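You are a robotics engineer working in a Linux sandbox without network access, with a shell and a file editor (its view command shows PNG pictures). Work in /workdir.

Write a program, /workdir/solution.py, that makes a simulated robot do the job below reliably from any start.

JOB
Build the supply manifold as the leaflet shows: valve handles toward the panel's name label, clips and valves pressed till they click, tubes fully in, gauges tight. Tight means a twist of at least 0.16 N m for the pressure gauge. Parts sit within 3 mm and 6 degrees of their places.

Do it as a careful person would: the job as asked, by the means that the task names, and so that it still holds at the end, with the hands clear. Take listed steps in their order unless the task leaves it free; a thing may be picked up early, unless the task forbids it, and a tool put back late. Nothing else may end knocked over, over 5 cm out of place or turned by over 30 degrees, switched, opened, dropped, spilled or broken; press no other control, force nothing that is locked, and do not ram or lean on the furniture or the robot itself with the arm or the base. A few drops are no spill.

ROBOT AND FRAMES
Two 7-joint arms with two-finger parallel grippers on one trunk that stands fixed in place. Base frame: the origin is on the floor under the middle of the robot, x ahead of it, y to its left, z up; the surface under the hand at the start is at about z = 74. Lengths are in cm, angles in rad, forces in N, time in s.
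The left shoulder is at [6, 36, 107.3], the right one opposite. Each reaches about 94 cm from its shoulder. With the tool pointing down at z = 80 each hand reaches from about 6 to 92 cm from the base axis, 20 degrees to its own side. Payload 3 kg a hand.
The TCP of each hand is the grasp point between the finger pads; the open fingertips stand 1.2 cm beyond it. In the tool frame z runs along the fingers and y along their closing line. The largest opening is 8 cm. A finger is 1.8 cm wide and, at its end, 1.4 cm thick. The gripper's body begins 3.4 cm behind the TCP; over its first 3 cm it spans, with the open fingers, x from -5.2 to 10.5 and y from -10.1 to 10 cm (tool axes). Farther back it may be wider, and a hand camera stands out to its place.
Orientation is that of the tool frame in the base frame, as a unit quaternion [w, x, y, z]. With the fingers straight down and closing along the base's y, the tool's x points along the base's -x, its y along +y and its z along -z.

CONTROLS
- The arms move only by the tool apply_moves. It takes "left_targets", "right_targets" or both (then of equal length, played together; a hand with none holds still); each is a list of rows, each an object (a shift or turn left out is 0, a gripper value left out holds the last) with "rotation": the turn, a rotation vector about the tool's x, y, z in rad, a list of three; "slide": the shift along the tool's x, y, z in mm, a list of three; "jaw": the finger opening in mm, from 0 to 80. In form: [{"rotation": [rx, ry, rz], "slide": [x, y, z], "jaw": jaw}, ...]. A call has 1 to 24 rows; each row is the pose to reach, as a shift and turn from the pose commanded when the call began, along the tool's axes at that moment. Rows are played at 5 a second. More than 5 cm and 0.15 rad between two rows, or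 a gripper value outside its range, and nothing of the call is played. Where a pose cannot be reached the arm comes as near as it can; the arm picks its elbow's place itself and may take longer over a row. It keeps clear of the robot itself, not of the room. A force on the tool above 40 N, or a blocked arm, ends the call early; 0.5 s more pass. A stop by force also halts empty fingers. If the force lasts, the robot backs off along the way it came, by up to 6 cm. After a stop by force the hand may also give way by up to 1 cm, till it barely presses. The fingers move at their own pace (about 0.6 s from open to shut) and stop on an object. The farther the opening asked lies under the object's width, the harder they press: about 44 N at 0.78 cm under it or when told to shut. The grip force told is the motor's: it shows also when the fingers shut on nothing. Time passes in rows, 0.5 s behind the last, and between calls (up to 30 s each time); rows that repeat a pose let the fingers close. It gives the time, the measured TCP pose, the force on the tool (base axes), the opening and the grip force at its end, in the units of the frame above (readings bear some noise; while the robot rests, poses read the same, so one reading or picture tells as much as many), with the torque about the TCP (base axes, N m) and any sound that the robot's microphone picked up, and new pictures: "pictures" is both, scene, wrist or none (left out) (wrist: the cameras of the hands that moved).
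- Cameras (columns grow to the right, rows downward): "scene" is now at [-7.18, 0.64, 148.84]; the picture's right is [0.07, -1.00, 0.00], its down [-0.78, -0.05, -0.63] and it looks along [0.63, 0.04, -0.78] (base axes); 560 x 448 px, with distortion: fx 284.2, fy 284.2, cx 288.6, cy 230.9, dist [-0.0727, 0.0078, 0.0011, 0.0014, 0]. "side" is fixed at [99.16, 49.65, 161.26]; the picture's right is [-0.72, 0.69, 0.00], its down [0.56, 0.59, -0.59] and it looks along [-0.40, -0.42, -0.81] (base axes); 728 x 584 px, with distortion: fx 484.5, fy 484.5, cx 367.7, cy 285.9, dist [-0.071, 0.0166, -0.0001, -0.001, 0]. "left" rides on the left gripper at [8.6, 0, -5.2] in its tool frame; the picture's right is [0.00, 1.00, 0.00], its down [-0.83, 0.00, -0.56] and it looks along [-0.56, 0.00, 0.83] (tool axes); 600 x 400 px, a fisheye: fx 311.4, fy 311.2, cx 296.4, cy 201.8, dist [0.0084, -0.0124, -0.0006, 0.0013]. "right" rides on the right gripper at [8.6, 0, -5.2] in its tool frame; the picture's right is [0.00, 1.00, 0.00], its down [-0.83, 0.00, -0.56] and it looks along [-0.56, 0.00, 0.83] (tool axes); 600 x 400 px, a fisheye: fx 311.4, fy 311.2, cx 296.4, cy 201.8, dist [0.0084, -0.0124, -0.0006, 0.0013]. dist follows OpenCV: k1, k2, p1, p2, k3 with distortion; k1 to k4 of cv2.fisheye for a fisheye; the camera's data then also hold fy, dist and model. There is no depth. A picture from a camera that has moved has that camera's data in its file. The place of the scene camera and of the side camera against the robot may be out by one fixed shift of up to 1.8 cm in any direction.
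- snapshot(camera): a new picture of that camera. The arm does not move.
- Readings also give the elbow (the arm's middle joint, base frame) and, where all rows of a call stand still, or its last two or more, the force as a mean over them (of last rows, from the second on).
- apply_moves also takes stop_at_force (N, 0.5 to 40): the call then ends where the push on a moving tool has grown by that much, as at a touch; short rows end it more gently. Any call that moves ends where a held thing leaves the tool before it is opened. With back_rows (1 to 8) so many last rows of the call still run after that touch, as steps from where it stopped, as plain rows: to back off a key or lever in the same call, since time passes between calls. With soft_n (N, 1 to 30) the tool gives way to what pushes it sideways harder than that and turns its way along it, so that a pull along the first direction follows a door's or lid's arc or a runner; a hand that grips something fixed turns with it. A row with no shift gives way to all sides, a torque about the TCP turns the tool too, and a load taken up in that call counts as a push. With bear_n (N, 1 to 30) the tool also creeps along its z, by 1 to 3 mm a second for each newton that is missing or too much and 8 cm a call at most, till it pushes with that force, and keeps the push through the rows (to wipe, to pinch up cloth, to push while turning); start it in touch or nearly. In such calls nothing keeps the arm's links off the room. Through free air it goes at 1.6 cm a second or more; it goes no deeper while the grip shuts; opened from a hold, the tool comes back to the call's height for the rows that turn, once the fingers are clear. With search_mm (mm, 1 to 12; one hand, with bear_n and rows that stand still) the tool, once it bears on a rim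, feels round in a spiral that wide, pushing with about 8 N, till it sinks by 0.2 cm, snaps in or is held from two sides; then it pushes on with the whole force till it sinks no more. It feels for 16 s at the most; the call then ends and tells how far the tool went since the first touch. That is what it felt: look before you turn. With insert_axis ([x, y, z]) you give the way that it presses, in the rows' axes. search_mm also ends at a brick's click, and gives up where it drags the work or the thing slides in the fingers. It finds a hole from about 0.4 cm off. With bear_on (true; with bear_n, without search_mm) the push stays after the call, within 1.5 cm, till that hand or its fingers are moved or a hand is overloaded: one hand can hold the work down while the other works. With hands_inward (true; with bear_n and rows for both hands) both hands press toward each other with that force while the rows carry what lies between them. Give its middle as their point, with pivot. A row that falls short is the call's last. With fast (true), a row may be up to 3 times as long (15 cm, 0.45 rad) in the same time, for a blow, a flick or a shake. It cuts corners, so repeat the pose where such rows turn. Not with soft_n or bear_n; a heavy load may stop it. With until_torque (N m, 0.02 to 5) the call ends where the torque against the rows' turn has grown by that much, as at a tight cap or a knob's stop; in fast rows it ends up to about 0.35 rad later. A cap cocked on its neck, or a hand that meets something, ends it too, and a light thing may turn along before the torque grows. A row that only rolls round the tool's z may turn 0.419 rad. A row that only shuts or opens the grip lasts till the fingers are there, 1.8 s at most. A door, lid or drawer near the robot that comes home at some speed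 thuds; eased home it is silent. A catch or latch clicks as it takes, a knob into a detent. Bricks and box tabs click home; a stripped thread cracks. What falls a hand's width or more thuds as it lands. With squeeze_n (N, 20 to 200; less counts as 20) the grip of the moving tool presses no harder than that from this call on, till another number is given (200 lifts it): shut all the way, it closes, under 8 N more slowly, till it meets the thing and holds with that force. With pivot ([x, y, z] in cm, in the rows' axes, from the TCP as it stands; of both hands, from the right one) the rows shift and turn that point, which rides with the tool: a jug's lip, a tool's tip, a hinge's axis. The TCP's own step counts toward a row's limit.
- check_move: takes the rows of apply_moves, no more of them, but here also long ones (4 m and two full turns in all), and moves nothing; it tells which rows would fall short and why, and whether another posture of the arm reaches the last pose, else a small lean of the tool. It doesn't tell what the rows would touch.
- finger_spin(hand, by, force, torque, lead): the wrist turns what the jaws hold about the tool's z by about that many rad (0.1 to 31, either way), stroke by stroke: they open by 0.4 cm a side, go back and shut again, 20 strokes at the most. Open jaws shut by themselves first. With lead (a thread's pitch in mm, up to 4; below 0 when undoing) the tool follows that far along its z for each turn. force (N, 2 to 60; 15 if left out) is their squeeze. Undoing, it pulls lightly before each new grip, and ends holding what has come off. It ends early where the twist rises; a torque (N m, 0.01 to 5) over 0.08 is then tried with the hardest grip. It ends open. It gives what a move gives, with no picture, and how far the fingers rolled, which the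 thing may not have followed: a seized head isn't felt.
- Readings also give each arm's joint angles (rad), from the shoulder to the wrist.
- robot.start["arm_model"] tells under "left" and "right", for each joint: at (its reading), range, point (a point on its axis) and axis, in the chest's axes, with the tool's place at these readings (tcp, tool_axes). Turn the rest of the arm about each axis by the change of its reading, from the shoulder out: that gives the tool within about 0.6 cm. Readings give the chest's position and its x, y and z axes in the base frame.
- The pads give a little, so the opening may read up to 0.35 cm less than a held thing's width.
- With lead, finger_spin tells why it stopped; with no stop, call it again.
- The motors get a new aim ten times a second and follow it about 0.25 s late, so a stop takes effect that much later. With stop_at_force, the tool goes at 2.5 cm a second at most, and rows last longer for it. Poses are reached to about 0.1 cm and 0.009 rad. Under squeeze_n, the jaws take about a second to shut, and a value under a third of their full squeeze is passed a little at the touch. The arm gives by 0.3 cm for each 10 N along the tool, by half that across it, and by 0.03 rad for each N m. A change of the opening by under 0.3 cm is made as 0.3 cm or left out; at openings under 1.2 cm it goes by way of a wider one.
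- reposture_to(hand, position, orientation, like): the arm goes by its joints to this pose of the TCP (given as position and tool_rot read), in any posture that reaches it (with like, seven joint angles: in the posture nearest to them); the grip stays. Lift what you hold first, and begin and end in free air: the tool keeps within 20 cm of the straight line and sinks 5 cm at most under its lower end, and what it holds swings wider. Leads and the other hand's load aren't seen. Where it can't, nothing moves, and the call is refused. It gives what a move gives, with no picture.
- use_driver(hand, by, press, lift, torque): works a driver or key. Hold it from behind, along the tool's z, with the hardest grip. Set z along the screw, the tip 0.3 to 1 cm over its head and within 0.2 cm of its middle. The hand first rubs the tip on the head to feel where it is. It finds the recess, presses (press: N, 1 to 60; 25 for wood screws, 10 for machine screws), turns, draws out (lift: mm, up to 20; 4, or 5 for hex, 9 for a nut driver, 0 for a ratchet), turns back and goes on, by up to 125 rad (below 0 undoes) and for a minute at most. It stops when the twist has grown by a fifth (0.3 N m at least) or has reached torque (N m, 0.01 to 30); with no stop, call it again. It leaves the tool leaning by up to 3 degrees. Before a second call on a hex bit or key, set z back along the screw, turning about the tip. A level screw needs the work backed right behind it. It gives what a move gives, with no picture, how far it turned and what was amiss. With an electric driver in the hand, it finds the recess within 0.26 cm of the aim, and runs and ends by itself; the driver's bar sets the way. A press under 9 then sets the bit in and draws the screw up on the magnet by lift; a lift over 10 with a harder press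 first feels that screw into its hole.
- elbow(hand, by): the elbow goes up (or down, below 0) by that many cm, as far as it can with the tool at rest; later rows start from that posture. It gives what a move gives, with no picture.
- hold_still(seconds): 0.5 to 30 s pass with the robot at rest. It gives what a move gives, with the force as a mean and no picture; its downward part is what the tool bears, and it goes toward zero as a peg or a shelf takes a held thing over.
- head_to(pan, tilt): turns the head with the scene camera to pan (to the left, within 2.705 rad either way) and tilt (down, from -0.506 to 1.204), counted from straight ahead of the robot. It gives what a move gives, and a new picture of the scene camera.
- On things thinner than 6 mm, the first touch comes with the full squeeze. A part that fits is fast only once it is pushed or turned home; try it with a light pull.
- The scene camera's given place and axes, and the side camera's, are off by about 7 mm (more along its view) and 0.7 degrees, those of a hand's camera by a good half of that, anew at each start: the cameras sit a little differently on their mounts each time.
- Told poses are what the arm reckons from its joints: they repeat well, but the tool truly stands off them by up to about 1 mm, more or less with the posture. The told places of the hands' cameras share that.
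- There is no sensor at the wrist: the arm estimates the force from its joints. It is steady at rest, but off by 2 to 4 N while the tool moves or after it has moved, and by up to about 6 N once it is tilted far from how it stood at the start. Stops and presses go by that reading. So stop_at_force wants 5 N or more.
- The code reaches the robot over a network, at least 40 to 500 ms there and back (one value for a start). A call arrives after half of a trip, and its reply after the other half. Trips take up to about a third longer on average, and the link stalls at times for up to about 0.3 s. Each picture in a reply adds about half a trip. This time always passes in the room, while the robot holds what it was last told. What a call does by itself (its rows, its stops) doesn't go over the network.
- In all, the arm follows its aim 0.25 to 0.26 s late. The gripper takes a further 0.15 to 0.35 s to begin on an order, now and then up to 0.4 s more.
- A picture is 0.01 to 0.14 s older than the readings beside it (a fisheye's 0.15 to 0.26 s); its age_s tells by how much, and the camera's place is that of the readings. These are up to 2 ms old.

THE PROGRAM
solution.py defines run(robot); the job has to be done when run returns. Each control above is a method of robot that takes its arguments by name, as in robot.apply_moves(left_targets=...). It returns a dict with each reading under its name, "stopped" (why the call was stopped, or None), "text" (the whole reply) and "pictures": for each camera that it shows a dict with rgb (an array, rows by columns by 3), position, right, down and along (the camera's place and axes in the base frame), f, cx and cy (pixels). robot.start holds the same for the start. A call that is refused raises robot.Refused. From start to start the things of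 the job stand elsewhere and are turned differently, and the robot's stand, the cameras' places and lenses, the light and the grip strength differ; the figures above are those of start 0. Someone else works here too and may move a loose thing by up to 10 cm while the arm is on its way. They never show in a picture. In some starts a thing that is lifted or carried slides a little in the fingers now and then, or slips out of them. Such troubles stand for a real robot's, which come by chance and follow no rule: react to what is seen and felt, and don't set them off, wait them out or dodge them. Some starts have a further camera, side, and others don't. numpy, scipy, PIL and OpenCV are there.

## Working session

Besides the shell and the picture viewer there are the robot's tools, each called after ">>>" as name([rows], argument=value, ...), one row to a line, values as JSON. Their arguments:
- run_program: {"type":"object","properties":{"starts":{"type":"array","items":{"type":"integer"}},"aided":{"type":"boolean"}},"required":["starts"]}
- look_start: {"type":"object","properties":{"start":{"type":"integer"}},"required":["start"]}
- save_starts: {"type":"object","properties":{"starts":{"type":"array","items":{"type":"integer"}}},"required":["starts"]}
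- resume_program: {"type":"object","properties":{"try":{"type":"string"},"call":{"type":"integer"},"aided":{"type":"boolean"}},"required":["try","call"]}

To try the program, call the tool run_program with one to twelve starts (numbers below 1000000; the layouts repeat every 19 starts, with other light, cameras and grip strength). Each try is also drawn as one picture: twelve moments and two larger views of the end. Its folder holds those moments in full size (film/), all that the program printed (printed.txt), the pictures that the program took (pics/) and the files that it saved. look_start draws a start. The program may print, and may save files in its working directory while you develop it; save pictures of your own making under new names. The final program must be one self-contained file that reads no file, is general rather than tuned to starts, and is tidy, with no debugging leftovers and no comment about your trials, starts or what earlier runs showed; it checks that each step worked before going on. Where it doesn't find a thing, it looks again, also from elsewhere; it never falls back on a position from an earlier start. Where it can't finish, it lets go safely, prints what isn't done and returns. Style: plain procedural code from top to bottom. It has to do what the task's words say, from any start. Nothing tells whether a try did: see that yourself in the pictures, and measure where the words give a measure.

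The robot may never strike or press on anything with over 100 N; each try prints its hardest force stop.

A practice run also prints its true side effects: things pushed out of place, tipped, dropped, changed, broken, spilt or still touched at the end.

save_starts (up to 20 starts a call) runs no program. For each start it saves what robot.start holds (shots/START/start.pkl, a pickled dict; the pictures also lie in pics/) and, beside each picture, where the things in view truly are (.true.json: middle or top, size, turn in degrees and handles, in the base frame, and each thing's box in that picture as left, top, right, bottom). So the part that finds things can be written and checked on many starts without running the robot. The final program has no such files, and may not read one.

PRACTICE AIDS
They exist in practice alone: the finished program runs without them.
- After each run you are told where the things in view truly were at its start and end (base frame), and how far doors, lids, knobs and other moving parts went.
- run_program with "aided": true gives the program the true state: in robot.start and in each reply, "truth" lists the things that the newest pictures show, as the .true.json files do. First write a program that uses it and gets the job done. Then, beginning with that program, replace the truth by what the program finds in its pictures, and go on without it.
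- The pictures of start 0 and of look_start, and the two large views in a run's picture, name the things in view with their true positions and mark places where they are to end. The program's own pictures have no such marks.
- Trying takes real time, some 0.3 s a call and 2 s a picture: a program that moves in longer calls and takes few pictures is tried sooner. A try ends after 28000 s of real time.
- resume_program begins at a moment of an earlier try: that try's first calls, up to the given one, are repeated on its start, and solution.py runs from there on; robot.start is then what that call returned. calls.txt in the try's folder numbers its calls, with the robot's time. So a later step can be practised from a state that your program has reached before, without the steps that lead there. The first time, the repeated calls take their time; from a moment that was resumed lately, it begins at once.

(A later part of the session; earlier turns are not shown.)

```bash
cd /workdir; cat src/i_work.py
```

```text
# ---------------------------------------------------------------- picking up, handing over, setting down

def holder():
    return next(iter(state.holds), None)


def slack_opening(width):
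    return min(width + 2 * SLACK, 8.0)


def shut_on(arm, thing, width):
    """Closes the fingers on a part, and checks by their opening that they have it."""
    set_jaws(arm, 0)
    set_jaws(arm, 0)
    if not width - 0.45 < opening(arm) < width + 0.3:
        raise failure(arm, tool_pose(arm), f"the {arm} fingers did not close on the {thing.kind} as they should")


def take_hold(arm, thing, grasp, width):
    hold = SimpleNamespace(thing=thing, grasp=grasp, width=width, correction=np.eye(4), doubtful=False, tries=0)
    state.holds = {arm: hold}
    thing.pose = tool_pose(arm) @ inverse(grasp)


def withdraw(arm, width, distance=5.0):
    """Opens the fingers and draws them straight back."""
    room = finger_room(obstacles(), tool_pose(arm)[None], np.array([width + 2 * SLACK]))[0]
    cramped = arm in state.holds and room == 0
    state.holds.pop(arm, None)
    set_jaws(arm, width + SLACK if cramped else slack_opening(width))
    for reach in (distance, distance / 2):
        path = tool_pose(arm) @ shift(z=-np.linspace(0, reach, 5))
        if follow(arm, joints(arm), path[None])[1][0] > room_to_keep(arm, joints(arm)) - 0.03:
            return glide(arm, path[-1], 1.0)


def leave_edge(arm):
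    """Carries a part from near the table's front edge inward, along the lane where it can be kept lowest."""
    here, maps = tool_pose(arm), obstacles()
    if state.holds[arm].thing.pose[0, 3] > state.front + 15:
        return
    offsets = 1.2 * (np.indices((13, 25, 6)).reshape(3, -1).T - 12 * Y)
    tools, aloft = moved(here, offsets), moved(here, offsets * (X + Y) + 10 * Z)
    angles, missed = track(arm, np.tile(joints(arm), (len(tools), 1)), tools, 5)
    free = (room_around(maps, tools, carried_points(arm)) >= NARROW) | ~offsets[:, :2].any(1)
    free &= (missed < 0.1) & (joint_room(arm, angles) > 0.08) & (links_room(maps, arm, angles) > 0.5)
    free &= arms_apart(arm, angles, joints(OTHER[arm])[None]) > 3 * WIDE
    tolls, steps = np.where(free, 0.02 + load_risk(arm, tools), 100), cdist(offsets, offsets)
    costs, before = dijkstra((steps < 1.8) * steps * tolls, indices=norm(offsets).argmin(), return_predecessors=True)
    lane = [(costs + 12 * load_risk(arm, aloft)).argmin()]
    while before[lane[0]] >= 0:
        lane.insert(0, before[lane[0]])
    if len(lane) > 1 and clear_of_other(arm, SimpleNamespace(path=tools[lane], trail=angles[lane]), joints(OTHER[arm])):
        glide(arm, tools[lane[1:]], 1.5)


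def pick(plan):
    """Picks a part up, after looking on the way down whether it and its neighbours are still in place."""
    arm, thing, jaw = plan.arm, plan.thing, slack_opening(plan.width)
    above = thing.pose @ plan.grasp @ shift(z=-4)
    for lookout in (moved(above, 10 * Z), moved(above, 6 * Z)):
        if posture(arm, lookout[None])[1][0] > 0.05:
            travel(arm, lookout, jaw)
            check_surroundings([look(arm)], thing)
            break
    travel(arm, thing.pose @ plan.grasp @ shift(z=-4), jaw)
    check_surroundings([look(arm)], thing)
    if posture(arm, (thing.pose @ plan.grasp)[None])[1][0] < 0:
        raise failure(arm, tool_pose(arm), f"the {thing.kind} lies out of the {arm} hand's reach")
    try:
        glide(arm, thing.pose @ plan.grasp @ shift(z=-np.array([3.0, 0.0])), 0.5, stop_at_force=9)
        shut_on(arm, thing, plan.width)
        take_hold(arm, thing, plan.grasp, plan.width)
        glide(arm, moved(tool_pose(arm), 4 * Z), 0.6, stop_at_force=14 + 2 * WEIGHT[thing.kind])
    except Setback:
        forget([thing])
        withdraw(arm, plan.width)
        raise
    fit_held(arm, [look(arm)])
    leave_edge(arm)


def push_clear(thing):
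    """Pushes a part to more open ground with a fingertip, to be looked for there; tells whether a way was found."""
    plan = plan_push(thing)
    if plan is None:
        return False
    arm, start = plan.arm, moved(plan.hand, plan.start)
    retire(arm)
    set_jaws(arm, 8)
    travel(arm, start @ shift(z=-4))
    check_surroundings([look(arm)], thing)
    try:
        glide(arm, start, 0.5, stop_at_force=9)
        glide(arm, moved(plan.hand, plan.end), 0.25, stop_at_force=9)
        thing.pose = plan.outcome
    finally:
        forget([thing])
        withdraw(arm, 8)
    return True


def hand_over(giver, way):
    """Passes the held part to the other hand, which takes it by another grasp."""
    taker, hold = OTHER[giver], state.holds[giver]
    thing = hold.thing
    travel(giver, way.meeting @ hold.grasp)
    travel(taker, thing.pose @ way.grasp @ shift(z=-STAND_OFF), slack_opening(way.width))
    glide(taker, thing.pose @ way.grasp @ shift(z=-5), 1.0)
    try:
        fit_held(giver, [look(giver), look(taker)])
        if hands_apart(hold.grasp, hold.width, way.grasp, way.width) < 1.1:
            raise Setback(f"the {thing.kind} has shifted in the fingers")
        glide(taker, thing.pose @ way.grasp @ shift(z=-np.array([3.5, 0.0])), 0.5, stop_at_force=9)
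        shut_on(taker, thing, way.width)
    except Setback:
        withdraw(taker, way.width, STAND_OFF)
        raise
    take_hold(taker, thing, way.grasp, way.width)
    withdraw(giver, hold.width, STAND_OFF)
    fit_held(taker, [look(taker)])
    retire(giver)


def best_twin(arm, goal):
    """The cost of bringing the held part to the goal as it is gripped, and the goal's twin for which that holds."""
    hold = state.holds[arm]
    goals = moved(goal, 0.12 * Z) @ SYMMETRIES[hold.thing.kind]
    costs = hand_costs(goals @ hold.grasp, np.full(len(goals), hold.width - SLACK), obstacles(), steepest=1.0)[arm]
    return costs.min(), SYMMETRIES[hold.thing.kind][costs.argmin()]


def bring_within_grasp(goal, mounting, change_hands):
    """Hands the held part over if that is planned or its grasp does not suit the goal; gives the arm that has it."""
    for _ in range(2):
        arm = holder()
        hold = state.holds[arm]
        cost, twin = best_twin(arm, goal)
        if np.isfinite(cost) and not change_hands:
            hold.thing.pose, hold.grasp = hold.thing.pose @ inverse(twin), twin @ hold.grasp
            return arm
        way = plan_handover(hold.thing.kind, arm, hold.grasp[None], np.array([hold.width]), np.zeros(1),
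                            wishes_for(hold.thing, goal, mounting)[OTHER[arm]])
        if way is None and not np.isfinite(cost):
            break
        if way:
            hand_over(arm, way)
        change_hands = False
    raise Setback(f"the {hold.thing.kind} is not gripped in a way that suits its place")


def set_down(arm, goal):
    """Sets the held part down gently, and checks that it stays there."""
    hold = state.holds[arm]
    travel(arm, moved(goal @ hold.grasp, 4 * Z))
    views = [look(arm)]
    fit_held(arm, views)
    if hold.doubtful:
        fit_held(arm, views + side_views(arm))
    glide(arm, moved(goal @ hold.grasp, 1.0 * Z), 0.8)
    play(arm, paced(np.array([tool_pose(arm), *[moved(goal @ hold.grasp, -0.05 * Z)] * 2]), 0.25), stop_at_force=7)
    withdraw(arm, hold.width, 4.0)
    forget(astray([look(arm)], [hold.thing], [hold.thing]))


def get_rid_of_load():
    """Sets the held part down at any free place, in any way that its grasp allows."""
    arm = holder()
    hold = state.holds[arm]
    rests = [lying_turn(hold.thing, hold.thing.pose), lying_turn(hold.thing, DOWN @ inverse(hold.grasp)), np.eye(4)]
    poses, crowding = (part[:6000:3] for part in parking_poses(hold.thing, rests))
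    for lift in (0, 0.3, 1.0, 2.5):
        goals = moved(poses, lift * Z)
        widths = np.full(len(goals), hold.width)
        costs = crowding + hand_costs(goals @ hold.grasp, widths, obstacles(), steepest=1.1)[arm]
        if np.isfinite(costs).any():
            return set_down(arm, goals[costs.argmin()])
    raise Setback(f"there is no place to set the {hold.thing.kind} down")


def let_go():
    """Lowers the held part till it touches whatever is under it, and releases it there."""
    arm = holder()
    with contextlib.suppress(Setback):
        glide(arm, moved(tool_pose(arm), (TABLE - tool_pose(arm)[2, 3]) * Z), 0.3, stop_at_force=7)
    withdraw(arm, state.holds[arm].width)


# ---------------------------------------------------------------- mounting

# How high over its seat a part first meets it, and how high it may be stopped once it has found the way in.
ENTRY = {"header": 3.9, "clip": 1.0, "gauge": 1.05, "valve": 1.8, "tube": 1.9}
ENTERED = {"header": 0.45, "clip": 0.55, "gauge": 0.8, "valve": 0.9, "tube": 0.9}
CLICKING = ("clip", "valve")
FULL_PUSH, TUBE_PUSH, GIVE = 32.0, 24.0, np.array([0.015, 0.015, 0.045])

# Shifts across the tool at which a tube is tried; more lie along its x, which the hand's camera sees as depth.
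SPOTS = [(0, 0), (-0.14, 0), (0.13, 0), (-0.07, 0.12), (-0.07, -0.12), (-0.28, 0), (0.07, 0.12), (0.07, -0.12),
         (-0.21, 0.12), (-0.21, -0.12), (0.27, 0), (-0.42, 0), (-0.1, 0)]


def leaflet_steps():
    """The leaflet's steps in their order: each part, what it goes on, and its place on that and on the panel."""
    def step(kind, colour, on, *position):
        offset = shift(*position)
        return SimpleNamespace(kind=kind, colour=colour, on=on, offset=offset, home=on.home @ offset, part=None,
                               searches=0)
    panel = SimpleNamespace(part=state.panel, home=np.eye(4))
    headers = [step("header", colour, panel, 0, row, 4.28) for colour, row in ROW.items()]
    steps = headers + [step("clip", None, panel, end * SADDLE, row, 6.33) for row in ROW.values() for end in (-1, 1)]
    steps += [step("gauge", None, header, NIPPLE, 0, 3.92) for header in headers]
    for header in headers:
        valves = [step("valve", header.colour, header, along, 0, 5.0) for along in STUBS[::-1]]
        steps += valves + [step("tube", header.colour, valve, 0, 0, 4.7) for valve in valves]
    return steps


def seat_of(step):
    """Where a step's part belongs: upright, and square to the panel."""
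    return pose((step.on.part.pose @ step.offset)[:3, 3], state.panel.pose[:3, :3])


def height_over_seat(thing, step):
    return thing.pose[2, 3] - seat_of(step)[2, 3]


def fit_seat(step, views):
    if not fit_panel(views, 0.3):
        state.lost.append(state.panel)
        raise Setback("the panel is no longer where it was")
    if step.on.part.mounted:
        astray(views, [step.on.part], [step.on.part])


def line_up(arm, step):
    """Brings the held part right over its seat, by sight of both."""
    hold = state.holds[arm]
    travel(arm, moved(seat_of(step) @ hold.grasp, (ENTRY[step.kind] + max(3, 0.6 * hold.thing.size)) * Z))
    for attempt in range(5):
        views = [look(arm)]
        fit_seat(step, views)
        fit_held(arm, views)
        if hold.doubtful or attempt == 0 and hold.tries > 1:
            views += side_views(arm)
            fit_seat(step, views)
            fit_held(arm, views)
        aim = moved(seat_of(step), (ENTRY[step.kind] + 0.5) * Z)
        distance, angle = gap(hold.thing.pose, aim)
        if distance < 0.08 and angle * hold.thing.size < 0.1:
            break
        glide(arm, aim @ hold.grasp, 0.5, stop_at_force=9)


def nudge(arm, offset):
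    """Shifts the pose that the hand is told to hold, along the base's axes; tells whether that was stopped."""
    return bool(play(arm, [moved(tool_pose(arm), offset)] * 2)["stopped"])


def press(arm, free, lowest, full=FULL_PUSH):
    """Pushes down step by step, with the sideways load kept off, till it clicks, bears in full or gets too low.

    `free` is the hand's force reading in the air.
    """
    clicks, borne = state.clicks, 0
    for _ in range(12):
        push = force(arm) - free
        borne += push[2] > full - 3
        if state.clicks > clicks or borne > 1 or tool_pose(arm)[2, 3] < lowest:
            break
        borne += 2 * nudge(arm, (push - min(push[2] + 8, full) * Z) * GIVE)


def ease_off(arm, free):
    """Takes the push off the hand."""
    pressed = tool_pose(arm)[2, 3]
    for _ in range(4):
        if norm(force(arm) - free) > 4.5 and tool_pose(arm)[2, 3] < pressed + 0.08:
            nudge(arm, (force(arm) - free) * GIVE * 0.8)


def feel_way_in(arm, step):
    """Lowers the held part onto its seat, and feels round for the way in if it catches.

    A tube is first lifted and tried at spots round about, since rubbing it on a valve would turn that.
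    """
    above, thing = tool_pose(arm), state.holds[arm].thing
    drop, level = (height_over_seat(thing, step) + 0.1) * Z, frame((0, 0, 0), -Z, above[:3, 0])[:3, :2]
    for spot in SPOTS if step.kind == "tube" else SPOTS[:1]:
        start = moved(above, level @ spot)
        if any(spot):
            play(arm, [moved(tool_pose(arm), (above[2, 3] - tool_pose(arm)[2, 3]) * Z)] * 2 + [start] * 2)
        play(arm, paced(np.array([start, moved(start, -drop)]), 0.3), stop_at_force=8)
        if height_over_seat(thing, step) < ENTERED[step.kind]:
            return
    play(arm, [tool_pose(arm)] * 15, bear_n=10, search_mm=4, insert_axis=(-tool_pose(arm)[2, :3]).tolist())


def push_in(arm, step):
    """Brings the held part onto its seat and presses it home."""
    hold, free, clicks = state.holds[arm], force(arm), state.clicks
    thing = hold.thing
    seated = moved(tool_pose(arm), -height_over_seat(thing, step) * Z)
    feel_way_in(arm, step)
    if step.kind in REVERSIBLE and height_over_seat(thing, step) < ENTERED[step.kind] and state.clicks == clicks:
        press(arm, free, seated[2, 3] - 0.5, FULL_PUSH if step.kind in CLICKING else TUBE_PUSH)
    lowest = tool_pose(arm)[2, 3]
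    ease_off(arm, free)
    slid = shift(z=max(-0.1 - height_over_seat(thing, step), 0))
    thing.pose, hold.grasp = thing.pose @ slid, inverse(slid) @ hold.grasp
    fit_held(arm, [look(arm)])
    reached = height_over_seat(thing, step) + lowest - tool_pose(arm)[2, 3]
    if state.clicks == clicks and reached > ENTERED[step.kind] + 0.05:
        raise failure(arm, tool_pose(arm), f"the {step.kind} did not go in")


def tighten(arm):
    """Lets go of the gauge, takes the hand onto its axis and spins it tight; tells whether it got tight."""
    hold = state.holds.pop(arm)
    socket = place(hold.thing.pose, [-1.9 * Z])[0]
    set_jaws(arm, hold.width + 1.4)
    glide(arm, frame(socket + 3.3 * Z, -Z, tool_pose(arm)[:3, 0]), 0.3, stop_at_force=9)
    for _ in range(8):
        if command("finger_spin", hand=arm, by=31, force=15, torque=0.3, lead=1.5)["stopped"]:
            break
    return bool(state.reply["stopped"]) and opening(arm) > hold.width


def sits_on_seat(thing, step, views):
    """Fits a part that was let go at its seat; tells whether it is there."""
    fit_panel(views, 0.3)
    loosely = prior(thing, thing.pose, thing.pose, [0.1, 0.1, 0.3, 0.02, 0.02, 0.05])
    thing.support, thing.border = support(refine(views, [thing], neighbours(thing), (14, 10, 7, 5, 4, 3), [loosely]))
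    distance, angle = gap(seat_of(step) @ SYMMETRIES[thing.kind], thing.pose)
    return thing.support > 0.3 and distance.min() < 0.35 and (angle.min() < 0.09 or thing.kind in ("tube", "gauge"))


def handle_angle(arm, step):
    """How far a mounted valve is turned from its right direction, by views from three sides."""
    valve, seat, views = step.part, seat_of(step), [look(arm)]
    bearings = math.atan2(*-tool_pose(arm)[1::-1, 0]) + np.array([0.8, -0.8, -1.6, 1.6, 0.0])
    poses = np.concatenate([view_pose(seat[:3, 3], distance, bearings, 0.45) for distance in (21, 26)])
    views += itertools.islice(views_from(arm, poses), 2)
    free_to_turn = prior(valve, seat, seat, [0.1, 0.1, 0.1, 0.015, 0.015, 0.1])
    refine(views, [valve], neighbours(valve), (7, 5, 4, 3), [free_to_turn])
    angle, valve.pose = turn_vector(inverse(seat) @ valve.pose)[2], seat
    return angle


def square_up(arm, step, grip, width):
    """Checks that a valve's handle points toward the label; if not, grips the valve again as before and turns it."""
    for _ in range(3):
        angle = handle_angle(arm, step)
        if abs(angle) < 0.045:
            return
        travel(arm, grip @ shift(z=-4), slack_opening(width))
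        try:
            glide(arm, grip, 0.5, stop_at_force=9)
            shut_on(arm, step.part, width)
            grip = seat_of(step) @ turn(Z, -angle) @ inverse(seat_of(step)) @ grip
            glide(arm, grip, 0.3)
        finally:
            withdraw(arm, width)
    print(f"A {step.colour} valve's handle may not point squarely toward the label.")


def mount(arm, step):
    """Mounts the held part. It counts as done on a click, or when it is seen on its seat and a gauge is also tight."""
    hold, clicks = state.holds[arm], state.clicks
    thing = hold.thing
    if step.kind == "gauge":
        retire(OTHER[arm])
    try:
        line_up(arm, step)
        push_in(arm, step)
    except Setback:
        if state.clicks == clicks:
            glide(arm, moved(tool_pose(arm), 3 * Z), 0.6)
            raise
    grip, tight = tool_pose(arm), step.kind == "gauge" and tighten(arm)
    withdraw(arm, hold.width)
    if step.kind == "gauge":
        thing.pose = seat_of(step)
    seated = sits_on_seat(thing, step, [look(arm)])
    if state.clicks == clicks and not seated:
        seated = sits_on_seat(thing, step, look_round(thing.pose[:3, 3]))
    entered = thing.support > LIKELY and gap(seat_of(step), thing.pose)[0] < ENTERED[step.kind]
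    if state.clicks > clicks or seated and (tight or step.kind in ("header", "tube")):
        thing.pose, thing.home, thing.mounted, step.part = seat_of(step), step.home, True, thing
        if step.kind == "valve":
            square_up(arm, step, grip, hold.width)
    elif entered and step.kind in CLICKING:
        thing.pose, thing.top_known = thing.pose @ FLIP, True
        raise Setback(f"the {step.kind} does not click, so it has to be turned over")
    else:
        if thing.support < SURE:
            forget([thing])
        raise Setback(f"the {step.kind} does not sit as it should")


# ---------------------------------------------------------------- the job

def recover(step):
    """After a setback: notes a part that has left the fingers, and finds what is lost."""
    for arm, hold in list(state.holds.items()):
        set_jaws(arm, 0)
        if opening(arm) < hold.width - 0.6:
            state.holds.pop(arm)
            forget([hold.thing])
    if state.lost:
        search([new_thing(step.kind, step.colour, seat_of(step))])


def in_the_way(step):
    """The loose parts that lie on the panel at or near a step's seat, the nearest first."""
    seat = place(seat_of(step), shape_of(step.kind, step.colour)["points"])[:, :2]
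    floor = height_map(loose_parts())
    found = [(cdist(seat, place(thing.pose, thing.points)[:, :2]).min(), thing) for thing in loose_parts()
             if thing.pose[2, 3] > TABLE + PANEL + 0.4 and floor[cells_of(thing.pose[:3, 3])] > TABLE + 1.5]
    return [thing for distance, thing in sorted(found, key=lambda entry: entry[0]) if distance < 3]


def next_pick(step):
    """The plan for the next pick: what lies in the way comes first."""
    candidates = [thing for thing in loose_parts() if (thing.kind, thing.colour) == (step.kind, step.colour)]
    for valve in candidates:
        if valve.kind == "valve" and not valve.top_known and abs(valve.pose[2, 2]) < 0.6:
            tell_ends(valve)
    for thing in in_the_way(step):
        if among(thing, candidates):
            plan = plan_step([thing], seat_of(step))
        else:
            plan = plan_parking(thing, access(thing, thing.pose))
        if np.isfinite(plan.cost):
            return plan
    plan = plan_step(candidates, seat_of(step)) if candidates else SimpleNamespace(cost=np.inf)
    if plan.cost > AWKWARD:
        step.searches += 1
        if any(push_clear(thing) for thing in in_the_way(step) + candidates if not on_peg(thing)):
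            raise Setback(f"a part had to be pushed clear before the {step.kind} could be taken")
    if not np.isfinite(plan.cost):
        forget(candidates)
        search([new_thing(step.kind, step.colour, seat_of(step))])
        raise Setback(f"found no {step.kind} that can be taken")
    return plan


def advance(step):
    """One pick toward a step: its part is mounted, or a part is set down where it helps."""
    if state.holds:
        hold, goal, mounting, change_hands = state.holds[holder()], seat_of(step), True, False
        if (hold.thing.kind, hold.thing.colour) != (step.kind, step.colour) or hold.tries > 1 or not state.mounting:
            return get_rid_of_load()
    else:
        plan = next_pick(step)
        state.mounting = plan.mounting
        pick(plan)
        goal, mounting, change_hands = plan.goal, plan.mounting, bool(plan.way)
    state.holds[holder()].tries += 1
    arm = bring_within_grasp(goal, mounting, change_hands)
    if mounting:
        mount(arm, step)
    else:
        set_down(arm, goal)


def accomplish(step):
    """Works at a step till it is done; gives up after many tries, or when its part is nowhere to be had."""
    for _ in range(18):
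        try:
            recover(step)
            advance(step)
        except Setback as setback:
            print("Setback:", setback)
        if step.part or step.searches > 6:
            break
    return step.part is not None


def inspect():
    """Looks the work over; a step whose part is not in its place counts as undone."""
    done = [step for step in state.steps if step.part]
    views = look_round(state.panel.pose[:3, 3] + 7 * Z, 32)
    fit_panel(views, 0.3)
    gone = astray(views, [step.part for step in done])
    for step in done:
        if among(step.part, gone) and not sits_on_seat(step.part, step, look_round(step.part.pose[:3, 3])):
            step.part.mounted = False
            forget([step.part])
            step.part = None


def begin(robot):
    """Starts with nothing known: till the table has been seen, the hands keep high above it."""
    state.robot, state.reply, state.clicks = robot, robot.start, 0
    state.model = {arm: read_arm_model(arm) for arm in ARMS}
    state.mount = {camera: np.eye(4) for camera in (*ARMS, "scene")}
    state.gain, state.holds = {}, {}
    state.things, state.lost, state.pegs, state.failed, state.steps = [], [], [], [], []
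    state.ground, state.left, state.back = np.full(CELLS, UNSEEN, np.float32), np.inf, np.inf
    state.ground[cells_of(np.array([64.0, 0]))[0]:] = 103


def prepare():
    """Clears the head's view and surveys the table, more than once if need be."""
    for _ in range(3):
        try:
            for arm in ARMS:
                glide(arm, moved(tool_pose(arm), Z * max(0, 108 - tool_pose(arm)[2, 3])), 4.0, 8)
            for arm in ARMS:
                retire(arm)
            survey()
            state.steps = leaflet_steps()
            return
        except Setback as setback:
            print("Setback:", setback)


def work():
    """Takes the leaflet's steps in their order, and once more those that the inspection finds undone."""
    for _ in range(2):
        if not state.steps or all(step.part for step in state.steps):
            return
        if not all(step.part or accomplish(step) for step in state.steps):
            return
        try:
            inspect()
        except Setback as setback:
            print("Setback:", setback)


def finish():
    """Sets down what is still held, takes the hands clear and tells what is not done."""
    for release in (get_rid_of_load, get_rid_of_load, get_rid_of_load, let_go):
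        try:
            if state.holds:
                release()
        except Setback as setback:
            print("Setback:", setback)
    for arm in ARMS:
        retire(arm)
    undone = [" ".join(filter(None, (step.colour, step.kind))) for step in state.steps if not step.part]
    if not state.steps:
        print("Nothing is done: the panel and the leaflet were not found.")
    else:
        print("Not mounted: " + ", ".join(undone) if undone else "The manifold is built.")


def run(robot):
    begin(robot)
    try:
        prepare()
        work()
    finally:
        finish()
```

```bash
cd /workdir; cat src/g_grasp.py src/g_push.py
```

```text
# ---------------------------------------------------------------- choosing grasps

SLACK, SHALLOW, STAND_OFF = 0.45, 0.95, 10.0
HANDOVER_COST, DETOUR_COST, AWKWARD = 3.5, 3.0, 20.0
WEIGHT = {"header": 6.0, "valve": 1.2, "gauge": 0.8, "tube": 0.1, "clip": 0.1}


def pinches(kind):
    """Where a part may be pinched: poses in its frame whose y is the closing line. Symmetric twins are left out."""
    across, lengthwise = turn(X, math.pi / 2), turn(Z, math.pi / 2)
    if kind == "header":
        return np.concatenate([shift(x=np.array([-0.3, -1.5, 1.0, -3.0, 2.4, -4.5, 4.0, -5.7, 5.4])),
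                               shift(x=np.array([-0.3, -5.7, 5.0])) @ across])
    if kind == "clip":
        along = shift(y=np.array([0, 1.2, 2.2]))
        return np.concatenate([shift(x=np.array([0, 0.45, 0.8])), along @ lengthwise, along @ across])
    if kind == "valve":
        return np.concatenate([combinations(shift(z=np.array([0, 0.9, 1.9, 2.5, 2.8])), ROUND[:12]), across[None]])
    if kind == "gauge":
        return np.array([shift(z=1.1), shift(z=-1.2), across, shift(1.5, 0, 1.2) @ across])
    return np.concatenate([shift(z=np.array([0, 1.5, 2.7])), shift(x=np.array([0.45])) @ across])


@functools.lru_cache(None)
def grasps_for(kind):
    """Tool poses in a part's frame at which the pads hold it well, with their widths and costs."""
    depths = {"clip": (0.35, 0.8, 1.0), "header": (0.3, 0.8, 1.3)}.get(kind, (0.3, 0.7, SHALLOW))
    skin = surface(shape_of(kind, "red")["solids"], 0.15 if kind != "header" else 0.2)
    found = []
    for pinch, depth in itertools.product(combinations(pinches(kind), turn(Y, np.arange(24) * math.pi / 12)), depths):
        tool = pinch @ shift(z=-depth)
        x, y, z = place(inverse(tool), skin).T
        between = (np.abs(x) < 0.9) & (z > -0.55) & (z < 1.2)
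        low, high = y[between].min(), y[between].max()
        beyond = np.abs(y - (low + high) / 2) - (high - low) / 2
        in_the_way = (np.abs(x) < 1.1) & (z < 1.4) & (beyond > np.where(z > -0.8, 0.12, 0.3))
        if in_the_way.any() or ((z < -3.15) & (np.abs(x) < 2.5)).any() or ((z < -4.2) & (np.abs(y) < 2)).any():
            continue
        patches = [np.stack([x, z], 1)[between & (np.abs(y - side) < 0.06)] for side in (low, high)]
        first, second = (patch.mean(0) for patch in patches)
        spread = min(np.sqrt(patch.var(0).sum()) for patch in patches)
        skew = norm(first - second) / (high - low)
        if spread > 0.2 and skew < 0.2 and max(first[1], second[1]) < 0.97:
            tool = tool @ shift(y=(low + high) / 2)
            centre = place(tool, [((first[0] + second[0]) / 2, 0, (first[1] + second[1]) / 2)])[0]
            cost = 0.25 / spread + 6 * skew + 0.04 * WEIGHT[kind] * norm(centre) / spread
            cost += 4 * (kind == "valve" and 3 < high - low < 5) + 4 * (kind == "gauge" and abs(tool[2, 1]) > 0.5)
            cost += 1.5 * (kind == "header") * max(abs(centre[0]) - 3, 0) + 4 * (depth == SHALLOW) + 6 * (high - low > 7)
            found += [(way @ tool @ roll, high - low, way[:3, :3] @ centre, cost)
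                      for way in either_way_up(kind) for roll in ROUND[::12]]
    poses, widths, centres, costs = map(np.array, zip(*found))
    return SimpleNamespace(poses=poses, widths=widths, centres=centres, costs=costs)


FINGER_POINTS = surface(finger_shape(0)[3:], 0.3)
FINGER_COSTS, PALM_COSTS = (np.inf, 2.5, 0.8, 0.2, 0.05, 0), (np.inf, 5, 1.3, 0.45, 0.15, 0)


def finger_room(maps, tools, openings):
    """The margin that both open fingers keep."""
    sides = [tools @ flip @ shift(y=openings / 2) for flip in ROUND[::12]]
    return np.minimum(*[room_around(maps, side, FINGER_POINTS, above=0) for side in sides])


def hand_costs(tools, widths, maps, steepest=0.9):
    """For each arm: the cost of having the open hand at each pose, and of the last stretch there along its z."""
    openings = np.minimum(widths + 2 * SLACK, 8)
    lean = np.arccos(np.clip(-tools[:, 2, 2], -1, 1))
    costs = 1.5 * lean ** 2 + 0.3 * lean + 3 * np.abs(tools[:, 2, 1])
    alive = np.nonzero((lean < steepest) & (np.abs(tools[:, 2, 1]) < 0.55) & (widths > 0))[0]
    for back, share in ((0, 1.0), (2, 0.1), (4, 0.1)):
        there = tools[alive] @ shift(z=-back)
        fingers = np.interp(finger_room(maps, there, openings[alive]), (0, *MARGINS), FINGER_COSTS)
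        alive, there, fingers = (part[np.isfinite(fingers)] for part in (alive, there, fingers))
        costs[alive] += share * (fingers + np.interp(room_around(maps, there, PALM_POINTS), (0, *MARGINS), PALM_COSTS))
        alive = alive[np.isfinite(costs[alive])]
    found = {arm: np.full(len(tools), np.inf) for arm in ARMS}
    for arm in ARMS if len(alive) else ():
        found[arm][alive] = costs[alive] + strain(arm, tools[alive], maps)
    return found


def access(thing, where, usable=True, without=()):
    """For each arm, symmetric twin and grasp: the cost of the hand's place, with the part at `where`."""
    grasps, twins = grasps_for(thing.kind), SYMMETRIES[thing.kind]
    found = hand_costs(combinations(where @ twins, grasps.poses), np.tile(grasps.widths * usable, len(twins)),
                       obstacles([thing, *without]))
    return {arm: costs.reshape(len(twins), -1) for arm, costs in found.items()}


def strain(arm, tools, maps):
    """The cost of reaching poses, of backing off from them and of rising from them.

    It grows toward the joints' ends, with a straight wrist, with links near things, and across the other arm's side.
    """
    angles, room = posture(arm, tools)
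    backed = track(arm, angles, tools @ shift(z=-4), 3, free=ELBOW_UP)[0]
    rising = follow(arm, angles, moved(tools[:, None], np.outer([4, 10], Z)))[0]
    room = np.min([room, joint_room(arm, backed) + 0.005, joint_room(arm, rising[:, 0]) + 0.03], 0)
    costs = 0.08 / np.maximum(room, 0.03) + 2.5 * (joint_room(arm, rising[:, 1]) < 0.05)
    costs += 5 * np.clip(0.4 - angles[:, 5], 0, 0.4) + 6 * (links_room(maps, arm, angles) < 0.5)
    costs += np.maximum(0, -SIDE[arm] * tools[:, 1, 3]) / 40 + ill_luck(arm, tools)
    apart = arms_apart(arm, angles, posture(OTHER[arm], rest_pose(OTHER[arm], ALOFT)[None])[0])
    return np.where((room > 0.06) & (links_room(maps, arm, angles, NARROW) > 0.5) & (apart > 7), costs, np.inf)


def mountable(kind):
    """Which grasps can press a part home, or turn it, without twisting it in the fingers."""
    grasps = grasps_for(kind)
    if kind == "header":
        return np.abs(grasps.poses[:, 2, 1]) < 0.1
    centred = norm(grasps.centres[:, :2]) < (0.7 if kind == "valve" else 0.35)
    return centred & (grasps.poses[:, 2, 2] < -0.999) & (grasps.widths > 3) if kind == "gauge" else centred


def hand_balls(tools, widths):
    """Centres and radii of balls that lie within the hands."""
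    fingers = np.array([(0, side * y, z) for side in (-1, 1) for y, z in ((0.75, 0.3), (1.4, -1.1), (1.7, -2.5))])
    body = np.array([(0, y, -5.6) for y in range(-8, 9, 2)] + [(0, y, -9) for y in (-7, -2.5, 2.5, 7)]
                    + [(-3.5, 0, -6.4), (9.3, 0, -6.4)])
    fingers = fingers + np.sign(fingers) * Y * widths[:, None, None] / 2
    centres = np.concatenate([place(tools, fingers), place(tools, body)], 1)
    return np.float32(centres), np.float32([0.4] * 6 + [2.3] * 9 + [3.0] * 4 + [1.8, 1.5])


def hands_apart(giver, giver_width, taker, taker_width):
    """How near two hands come while one takes over from the other; the poses are in the part's frame."""
    nearest = np.inf
    for still, still_width, moving, moving_width in ((giver, giver_width, taker, taker_width),
                                                     (taker, taker_width, giver, giver_width)):
        solids = placed(still, np.concatenate([finger_shape(still_width), PALM]))
        fingers = place(ROUND[::12] @ shift(y=moving_width / 2 + SLACK), FINGER_POINTS[::5]).reshape(-1, 3)
        path = moving @ shift(z=-np.array([0, 1.5, 3.5]))
        nearest = min(nearest, distance_to(solids, place(path, PALM_POINTS[::4])).min(),
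                      distance_to(solids, place(path, fingers)).min() + 1.0)
    return nearest


def meeting_pose(holds, maps):
    """A pose of the part, over the table, that both arms reach with their grasps; None if there is none."""
    first, second = (holds[arm][:3, 2] for arm in ARMS)
    between = frame((0, 0, 0), -(first + second) + 0.01 * holds["left"][:3, 0], second - first)
    chance = np.random.default_rng(0)
    count = 600
    turns = (turn(Z, math.pi / 2 + chance.uniform(-0.7, 0.7, count)) @ turn(Y, chance.uniform(-0.6, 0.6, count))
             @ turn(X, chance.uniform(-1, 1, count) * (1.2 if first @ second > -0.9 else math.pi)))
    spots = np.stack([state.front + chance.uniform(13, 31, count), chance.uniform(-28, 28, count),
                      TABLE + chance.uniform(18, 34, count)], 1)
    poses = moved(turns @ inverse(between), spots)
    costs, angles = 0.05 * (spots[:, 2] - TABLE) + 10 * fall_risk(spots), {}
    for arm in ARMS:
        tools = poses @ holds[arm]
        angles[arm], room = posture(arm, tools)
        room = np.minimum(room, posture(arm, tools @ shift(z=-STAND_OFF))[1])
        clear = (room > 0.12) & (links_room(maps, arm, angles[arm]) > 1)
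        for back in (0, STAND_OFF):
            clear[clear] = room_around(maps, tools[clear] @ shift(z=-back), PALM_POINTS[::3], above=1.5) >= 2
        costs = costs + np.where(clear, 0.3 / np.maximum(room, 0.1) + np.maximum(0, tools[:, 2, 2]), np.inf)
        costs += 5 * np.clip(0.4 - angles[arm][:, 5], 0, 0.4)
        costs += ill_luck(arm, tools) + ill_luck(arm, tools @ shift(z=-STAND_OFF))
    costs[arms_apart("left", angles["left"], angles["right"]) < 6] = np.inf
    return poses[costs.argmin()] if np.isfinite(costs.min()) else None


def best_few(costs, count):
    order = np.argsort(costs, kind="stable")[:count]
    return order[np.isfinite(costs[order])]


def plan_handover(kind, giver, offers, offer_widths, offer_costs, wishes, limit=np.inf):
    """The best way for the other arm to take a part over; `wishes` are the costs of its grasps after that."""
    grasps, twins, maps = grasps_for(kind), SYMMETRIES[kind], obstacles()
    offered, wished = best_few(offer_costs, 250), best_few(wishes, 240 // len(twins))
    if not len(offered) or not len(wished) or offer_costs.min() + wishes.min() > limit:
        return None
    takes = combinations(twins, grasps.poses[wished])
    giving, radii = hand_balls(offers[offered], offer_widths[offered])
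    taking = hand_balls(takes, np.tile(grasps.widths[wished], len(twins)) + SLACK)[0]
    rough = np.array([(cdist(balls, taking.reshape(-1, 3)) - radii[:, None]).min(0) for balls in giving])
    rough = (rough.reshape(len(offered), len(takes), -1) - radii).min(2)
    costs = offer_costs[offered, None] + np.tile(wishes[wished], len(twins)) + np.interp(rough, (1.2, 2.6), (1.5, 0))
    costs[(offers[offered, :3, 2] @ takes[:, :3, 2].T > 0.6) | (rough < 1.2)] = np.inf
    best, least = None, 1.3 if len(offers) > 1 else 1.15
    for pair in best_few(costs.ravel(), 150):
        one, two = np.unravel_index(pair, costs.shape)
        if costs[one, two] > limit - 0.3:
            break
        offer, wish = offered[one], wished[two % len(wished)]
        room = hands_apart(offers[offer], offer_widths[offer], takes[two], grasps.widths[wish])
        cost = costs[one, two] + (np.interp(room, (1.15, 1.3, 1.6, 2.2), (3, 1.5, 0.4, 0)) if room > least else np.inf)
        meeting = meeting_pose({giver: offers[offer], OTHER[giver]: takes[two]}, maps) if cost < limit else None
        if meeting is not None:
            limit = cost
            best = SimpleNamespace(cost=cost, offer=offer, grasp=takes[two], width=grasps.widths[wish],
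                                   index=wish, meeting=meeting, room=room)
    return best


def wishes_for(thing, goal, mounting):
    """For each arm and grasp, the cost of bringing a part to its goal."""
    found = access(thing, goal, mountable(thing.kind) if mounting else True)
    return {arm: (2 if mounting else 1) * costs.min(0) + grasps_for(thing.kind).costs for arm, costs in found.items()}


def plan_pick(kind, picks, wishes):
    """The arm and the grasp with which to pick a part up, with a handover only where that is needed."""
    grasps, plans = grasps_for(kind), []
    for arm, costs in picks.items():
        twin, index = np.unravel_index((costs + wishes[arm]).argmin(), costs.shape)
        plans.append((costs[twin, index] + wishes[arm][index], arm, twin, index, None))
    for arm, costs in picks.items():
        limit = min(plan[0] for plan in plans) - HANDOVER_COST
        offer_costs = costs.min(0) + grasps.costs
        way = plan_handover(kind, arm, grasps.poses, grasps.widths, offer_costs, wishes[OTHER[arm]], limit)
        if way:
            plans.append((way.cost + HANDOVER_COST, arm, costs[:, way.offer].argmin(), way.offer, way))
    cost, arm, twin, index, way = min(plans, key=lambda plan: plan[0])
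    return SimpleNamespace(cost=cost, arm=arm, grasp=SYMMETRIES[kind][twin] @ grasps.poses[index],
                           width=grasps.widths[index], way=way)


def crowding_at(heights, spots):
    """The cost of a part's lying at each spot: near other things, far from the shoulders or near the table's edge."""
    tall, low = (ndimage.distance_transform_edt(heights < TABLE + over)[cells_of(spots)] * CELL for over in (4.5, 1.5))
    reach = norm(spots[:, None, :2] - [model.points[0, :2] for model in state.model.values()])
    return (0.5 * np.maximum(13 - tall, 0) + 0.5 * np.maximum(7 - low, 0) + 0.2 * np.maximum(reach.min(1) - 66, 0)
            + 0.015 * reach.max(1) + 0.3 * np.maximum(state.front + 13 - spots[:, 0], 0))


def parking_poses(thing, turns):
    """Poses at which a part, turned one of these ways, could be set down on level ground; the roomiest first."""
    heights = height_map([thing])
    highest, lowest = cv2.dilate(heights, disc(6)), cv2.erode(heights, disc(6))
    xs, ys = state.front + np.arange(6, 50, 1.5), np.arange(state.right + 8, state.left - 8, 1.5)
    spots = np.stack(np.meshgrid(xs, ys, 0.0), -1).reshape(-1, 3)
    ground, costs = heights[cells_of(spots)], crowding_at(heights, spots)
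    poses = []
    for turned in combinations(ROUND[::3], turns):
        points = place(turned, thing.points)
        cells = cells_of(spots[:, None] + points[::1 + len(points) // 60])
        level = (highest[cells].max(1) - lowest[cells].min(1) < 0.05) & (ground < TABLE + 1)
        level &= spots[:, 0] + points[:, 0].min() > state.front + 3
        poses.append((moved(turned, spots + Z * (ground - points[:, 2].min())[:, None])[level], costs[level]))
    poses, costs = map(np.concatenate, zip(*poses))
    order = np.argsort(costs + np.random.default_rng(0).uniform(0, 0.05, len(costs)))
    return poses[order], costs[order]


def lying_turn(thing, where):
    """How a part that is turned like `where` comes to lie on level ground; a valve rolls onto its handle."""
    turned = levelled(thing, where)
    if thing.kind == "valve" and abs(turned[2, 2]) < 0.5:
        rolls = turned @ turn(Z, np.arange(0, 1.8, 0.02)[:, None] * [1, -1]).reshape(-1, 4, 4)
        return rolls[np.abs(rolls[:, 2, 1] - 0.36).argsort(kind="stable")[:4].min()]
    return turned


def plan_parking(thing, picks, wishes=None, away_from=None):
    """A pick and a free place for a part, from which it can go on as wished."""
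    upright = [np.eye(4)] if wishes else []
    poses, costs = parking_poses(thing, [lying_turn(thing, thing.pose)] + upright)
    if wishes:
        for arm in ARMS:
            costs = costs + 0.2 * np.maximum(norm(poses[:, :2, 3] - state.model[arm].points[0, :2]) - 76, 0)
    if away_from is not None:
        costs = costs + np.maximum(17 - norm(poses[:, :2, 3] - away_from[:2]), 0)
    best = SimpleNamespace(cost=np.inf)
    for _ in range(14 if any(np.isfinite(cost).any() for cost in picks.values()) and len(poses) else 0):
        spot, crowding = poses[costs.argmin()], costs.min()
        near, same_way_up = norm(poses[:, :2, 3] - spot[:2, 3]) < 9, np.abs(poses[:, 2, :3] - spot[2, :3]).max(1) < 0.1
        costs = costs + near * (0.3 + 1.2 * same_way_up + 9 * (gap(poses, spot)[1] < 0.3))
        onward = plan_pick(thing.kind, access(thing, spot), wishes).cost if wishes else 0.3 * crowding
        if onward < best.cost:
            plan = plan_pick(thing.kind, picks, wishes_for(thing, spot, False))
            plan.cost, plan.thing, plan.goal, plan.mounting = plan.cost + onward + DETOUR_COST, thing, spot, False
            best = min(best, plan, key=lambda plan: plan.cost)
        if best.cost < 14 - 6 * (not wishes):
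            break
    return best


def plan_clearing(thing, wishes):
    """A plan to set aside a loose part that stands in the hand's way to this one."""
    near = [other for other in neighbours(thing, 6) if other.kind in PARTS and not other.mounted]
    near = sorted(near, key=lambda other: norm(other.pose[:2, 3] - thing.pose[:2, 3]) - other.pose[2, 3])[:5]
    best = SimpleNamespace(cost=np.inf)
    for count in (1, 2, 3):
        gains = [(min((costs + grasps_for(thing.kind).costs + np.minimum(wishes[arm], 5)).min() for arm, costs
                      in access(thing, thing.pose, without=group).items()), group)
                 for group in itertools.combinations(near, count) if best.cost > 4 + 6 * count]
        for onward, group in sorted(gains, key=lambda gain: gain[0])[:2]:
            for blocker in group if onward + 5 * count < best.cost else ():
                plan = plan_parking(blocker, access(blocker, blocker.pose), away_from=thing.pose[:3, 3])
                plan.cost += onward + 5 * (count - 1)
                best = min(best, plan, key=lambda plan: plan.cost)
    return best


def plan_step(candidates, seat):
    """The next pick toward getting one of the candidates onto the seat: straight there, or to a free place first."""
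    wishes = wishes_for(candidates[0], seat, True)
    if not any(np.isfinite(costs).any() for costs in wishes.values()):
        return SimpleNamespace(cost=np.inf)
    picks, plans = [access(thing, thing.pose) for thing in candidates], []
    for thing, own in zip(candidates, picks):
        plan = plan_pick(thing.kind, own, wishes)
        plan.thing, plan.goal, plan.mounting = thing, seat, True
        plans.append(plan)
    for thing, own in zip(candidates, picks):
        if min(plan.cost for plan in plans) > (9 if plans[-1].cost > 14 or len(plans) == len(picks) else 14):
            plans.append(plan_parking(thing, own, wishes))
    for thing in candidates:
        if min(plan.cost for plan in plans) > (14 if len(plans) > 2 * len(picks) else 10):
            plans.append(plan_clearing(thing, wishes))
    return min(plans, key=lambda plan: plan.cost)


# ---------------------------------------------------------------- pushing a part out of a tight spot

TIP_RADIUS, STROKE = 1.0, 0.25 * np.arange(1, 49)


def foresee_pushes(thing, free, tips):
    """A lying part's shift and turn at each moment of each of a fingertip's strokes; nan once it is wedged.

    `free` maps the distance from what stands round about.
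    """
    centre, slopes = thing.pose[:2, 3], np.stack(np.gradient(free), -1)
    rim = np.unique(np.round((place(thing.pose, thing.points)[:, :2] - centre) / 0.3), axis=0) * 0.3
    overhang, spread = np.minimum(free[cells_of(centre + rim)], 0), (rim ** 2).sum(1).mean()
    moves, wedged, found = np.zeros((tips.shape[1], 3)), False, []
    for tip in tips:
        for by_finger in (True, False) * 3:
            cos, sin = np.cos(moves[:, 2:]), np.sin(moves[:, 2:])
            levers = np.stack([cos * rim[:, 0] - sin * rim[:, 1], sin * rim[:, 0] + cos * rim[:, 1]], -1)
            points = centre + moves[:, None, :2] + levers
            away = points - tip[:, None, :2]
            depths = TIP_RADIUS - norm(away) if by_finger else overhang - free[cells_of(points)]
            deepest = np.arange(len(moves)), depths.argmax(1)
            normal = unit(away[deepest] if by_finger else slopes[cells_of(points[deepest])])
            twist = levers[deepest][:, 0] * normal[:, 1] - levers[deepest][:, 1] * normal[:, 0]
            share = np.maximum(depths[deepest], 0) / (1 + twist ** 2 / spread)
            moves += share[:, None] * np.column_stack([normal, twist / spread])
        wedged = wedged | (norm(away).min(1) < TIP_RADIUS - 0.25)
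        found.append(np.where(wedged[:, None], np.nan, moves))
    return np.array(found)


def strokes_for(thing, chance):
    """Straight strokes of a fingertip that would take a lying part to more open ground, the best first."""
    heights, centre, body = height_map([thing]), thing.pose[:3, 3], place(thing.pose, thing.points)
    floor = max(body[:, 2].min(), TABLE)
    blocked = heights > floor + 0.6
    free = CELL * (ndimage.distance_transform_edt(~blocked) - ndimage.distance_transform_edt(blocked))
    spots = centre + chance.uniform(-1, 1, (3000, 3)) * (thing.size + 2) * (X + Y) - 0.4 * (centre[2] - floor) * Z
    spots = spots[(np.abs(cdist(spots[:, :2], body[:, :2]).min(1) - 1.6) < 0.25) & (free[cells_of(spots)] > 1)][:60]
    starts, ways = np.repeat(spots, 2 * len(ROUND), 0), turn(Z, np.arange(48 * len(spots)) * math.pi / 24)[:, :3, 0]
    ahead = ((centre - starts) * ways).sum(1) > 0
    tips = starts[ahead] + STROKE[:, None, None] * ways[ahead]
    moves = foresee_pushes(thing, free, tips)
    usable = np.isfinite(moves[..., 0]) & (np.minimum.accumulate(free[cells_of(tips)]) > 1)
    moments, strokes = np.nonzero(usable & (STROKE % 2 == 0)[:, None])
    starts, ends, moves = starts[ahead][strokes], tips[moments, strokes], np.pad(moves[moments, strokes], ((1, 0), (0, 0)))
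    poses = moved(turn(Z, moves[:, 2]) @ moved(thing.pose, -centre), centre + moves * (X + Y))
    hemmed = np.maximum(2.5 - free[cells_of(place(poses, thing.points[::4]))], 0).mean(1)
    costs = crowding_at(heights, poses[:, :3, 3]) + 3 * hemmed
    costs = costs[1:] - costs[0] + 0.05 * STROKE[moments] + 1.5 * np.maximum(unit(starts - ends)[:, 0], 0)
    return [SimpleNamespace(cost=costs[index], start=starts[index], end=ends[index], outcome=poses[index + 1])
            for index in best_few(np.where(costs < -0.5, costs, np.inf), 400)]


def fingertip_poses(chance, count=1200):
    """Poses of the open hand, leaning this way and that, with its lower fingertip right on the origin."""
    turns = (turn(Z, chance.uniform(0, 2 * math.pi, count)) @ turn(Y, chance.normal(0, 0.25, count))
             @ turn(X, chance.normal(0, 0.2, count)) @ DOWN)
    tools = turns @ shift(y=4.73 * np.sign(turns[:, 2, 1]), z=-1.2)
    return moved(tools, -place(tools, surface(finger_shape(8), 2))[..., 2].min(1)[:, None] * Z)


def plan_push(thing):
    """The best of the strokes that a hand has room for, with the arm and its pose at the start; None if there is none."""
    chance = np.random.default_rng(int(state.reply["clock"]))
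    hands, with_part, without_part, plans = fingertip_poses(chance), obstacles(), obstacles([thing]), []

    @functools.lru_cache(None)
    def costs_at(*start):
        return hand_costs(moved(hands, start), np.full(len(hands), 8.0), with_part)

    for plan in strokes_for(thing, chance):
        if len(plans) > 9 or any(norm(plan.outcome[:3, 3] - other.outcome[:3, 3]) < 1 for other in plans):
            continue
        totals = np.array([costs_at(*plan.start)[arm] for arm in ARMS])
        for spot in np.linspace(plan.end, plan.start, 6, endpoint=False):
            found = hand_costs(moved(hands, spot), 8.0 * np.isfinite(totals).any(0), without_part)
            totals = totals + [found[arm] for arm in ARMS]
        if np.isfinite(totals).any():
            arm, index = np.unravel_index(totals.argmin(), totals.shape)
            onward = min((costs + grasps_for(thing.kind).costs).min() for costs in access(thing, plan.outcome).values())
            plan.arm, plan.hand, plan.cost = ARMS[arm], hands[index], plan.cost + totals.min() / 20 + min(onward, 15) / 3
            plans.append(plan)
    return min(plans, key=lambda plan: plan.cost, default=None)
```

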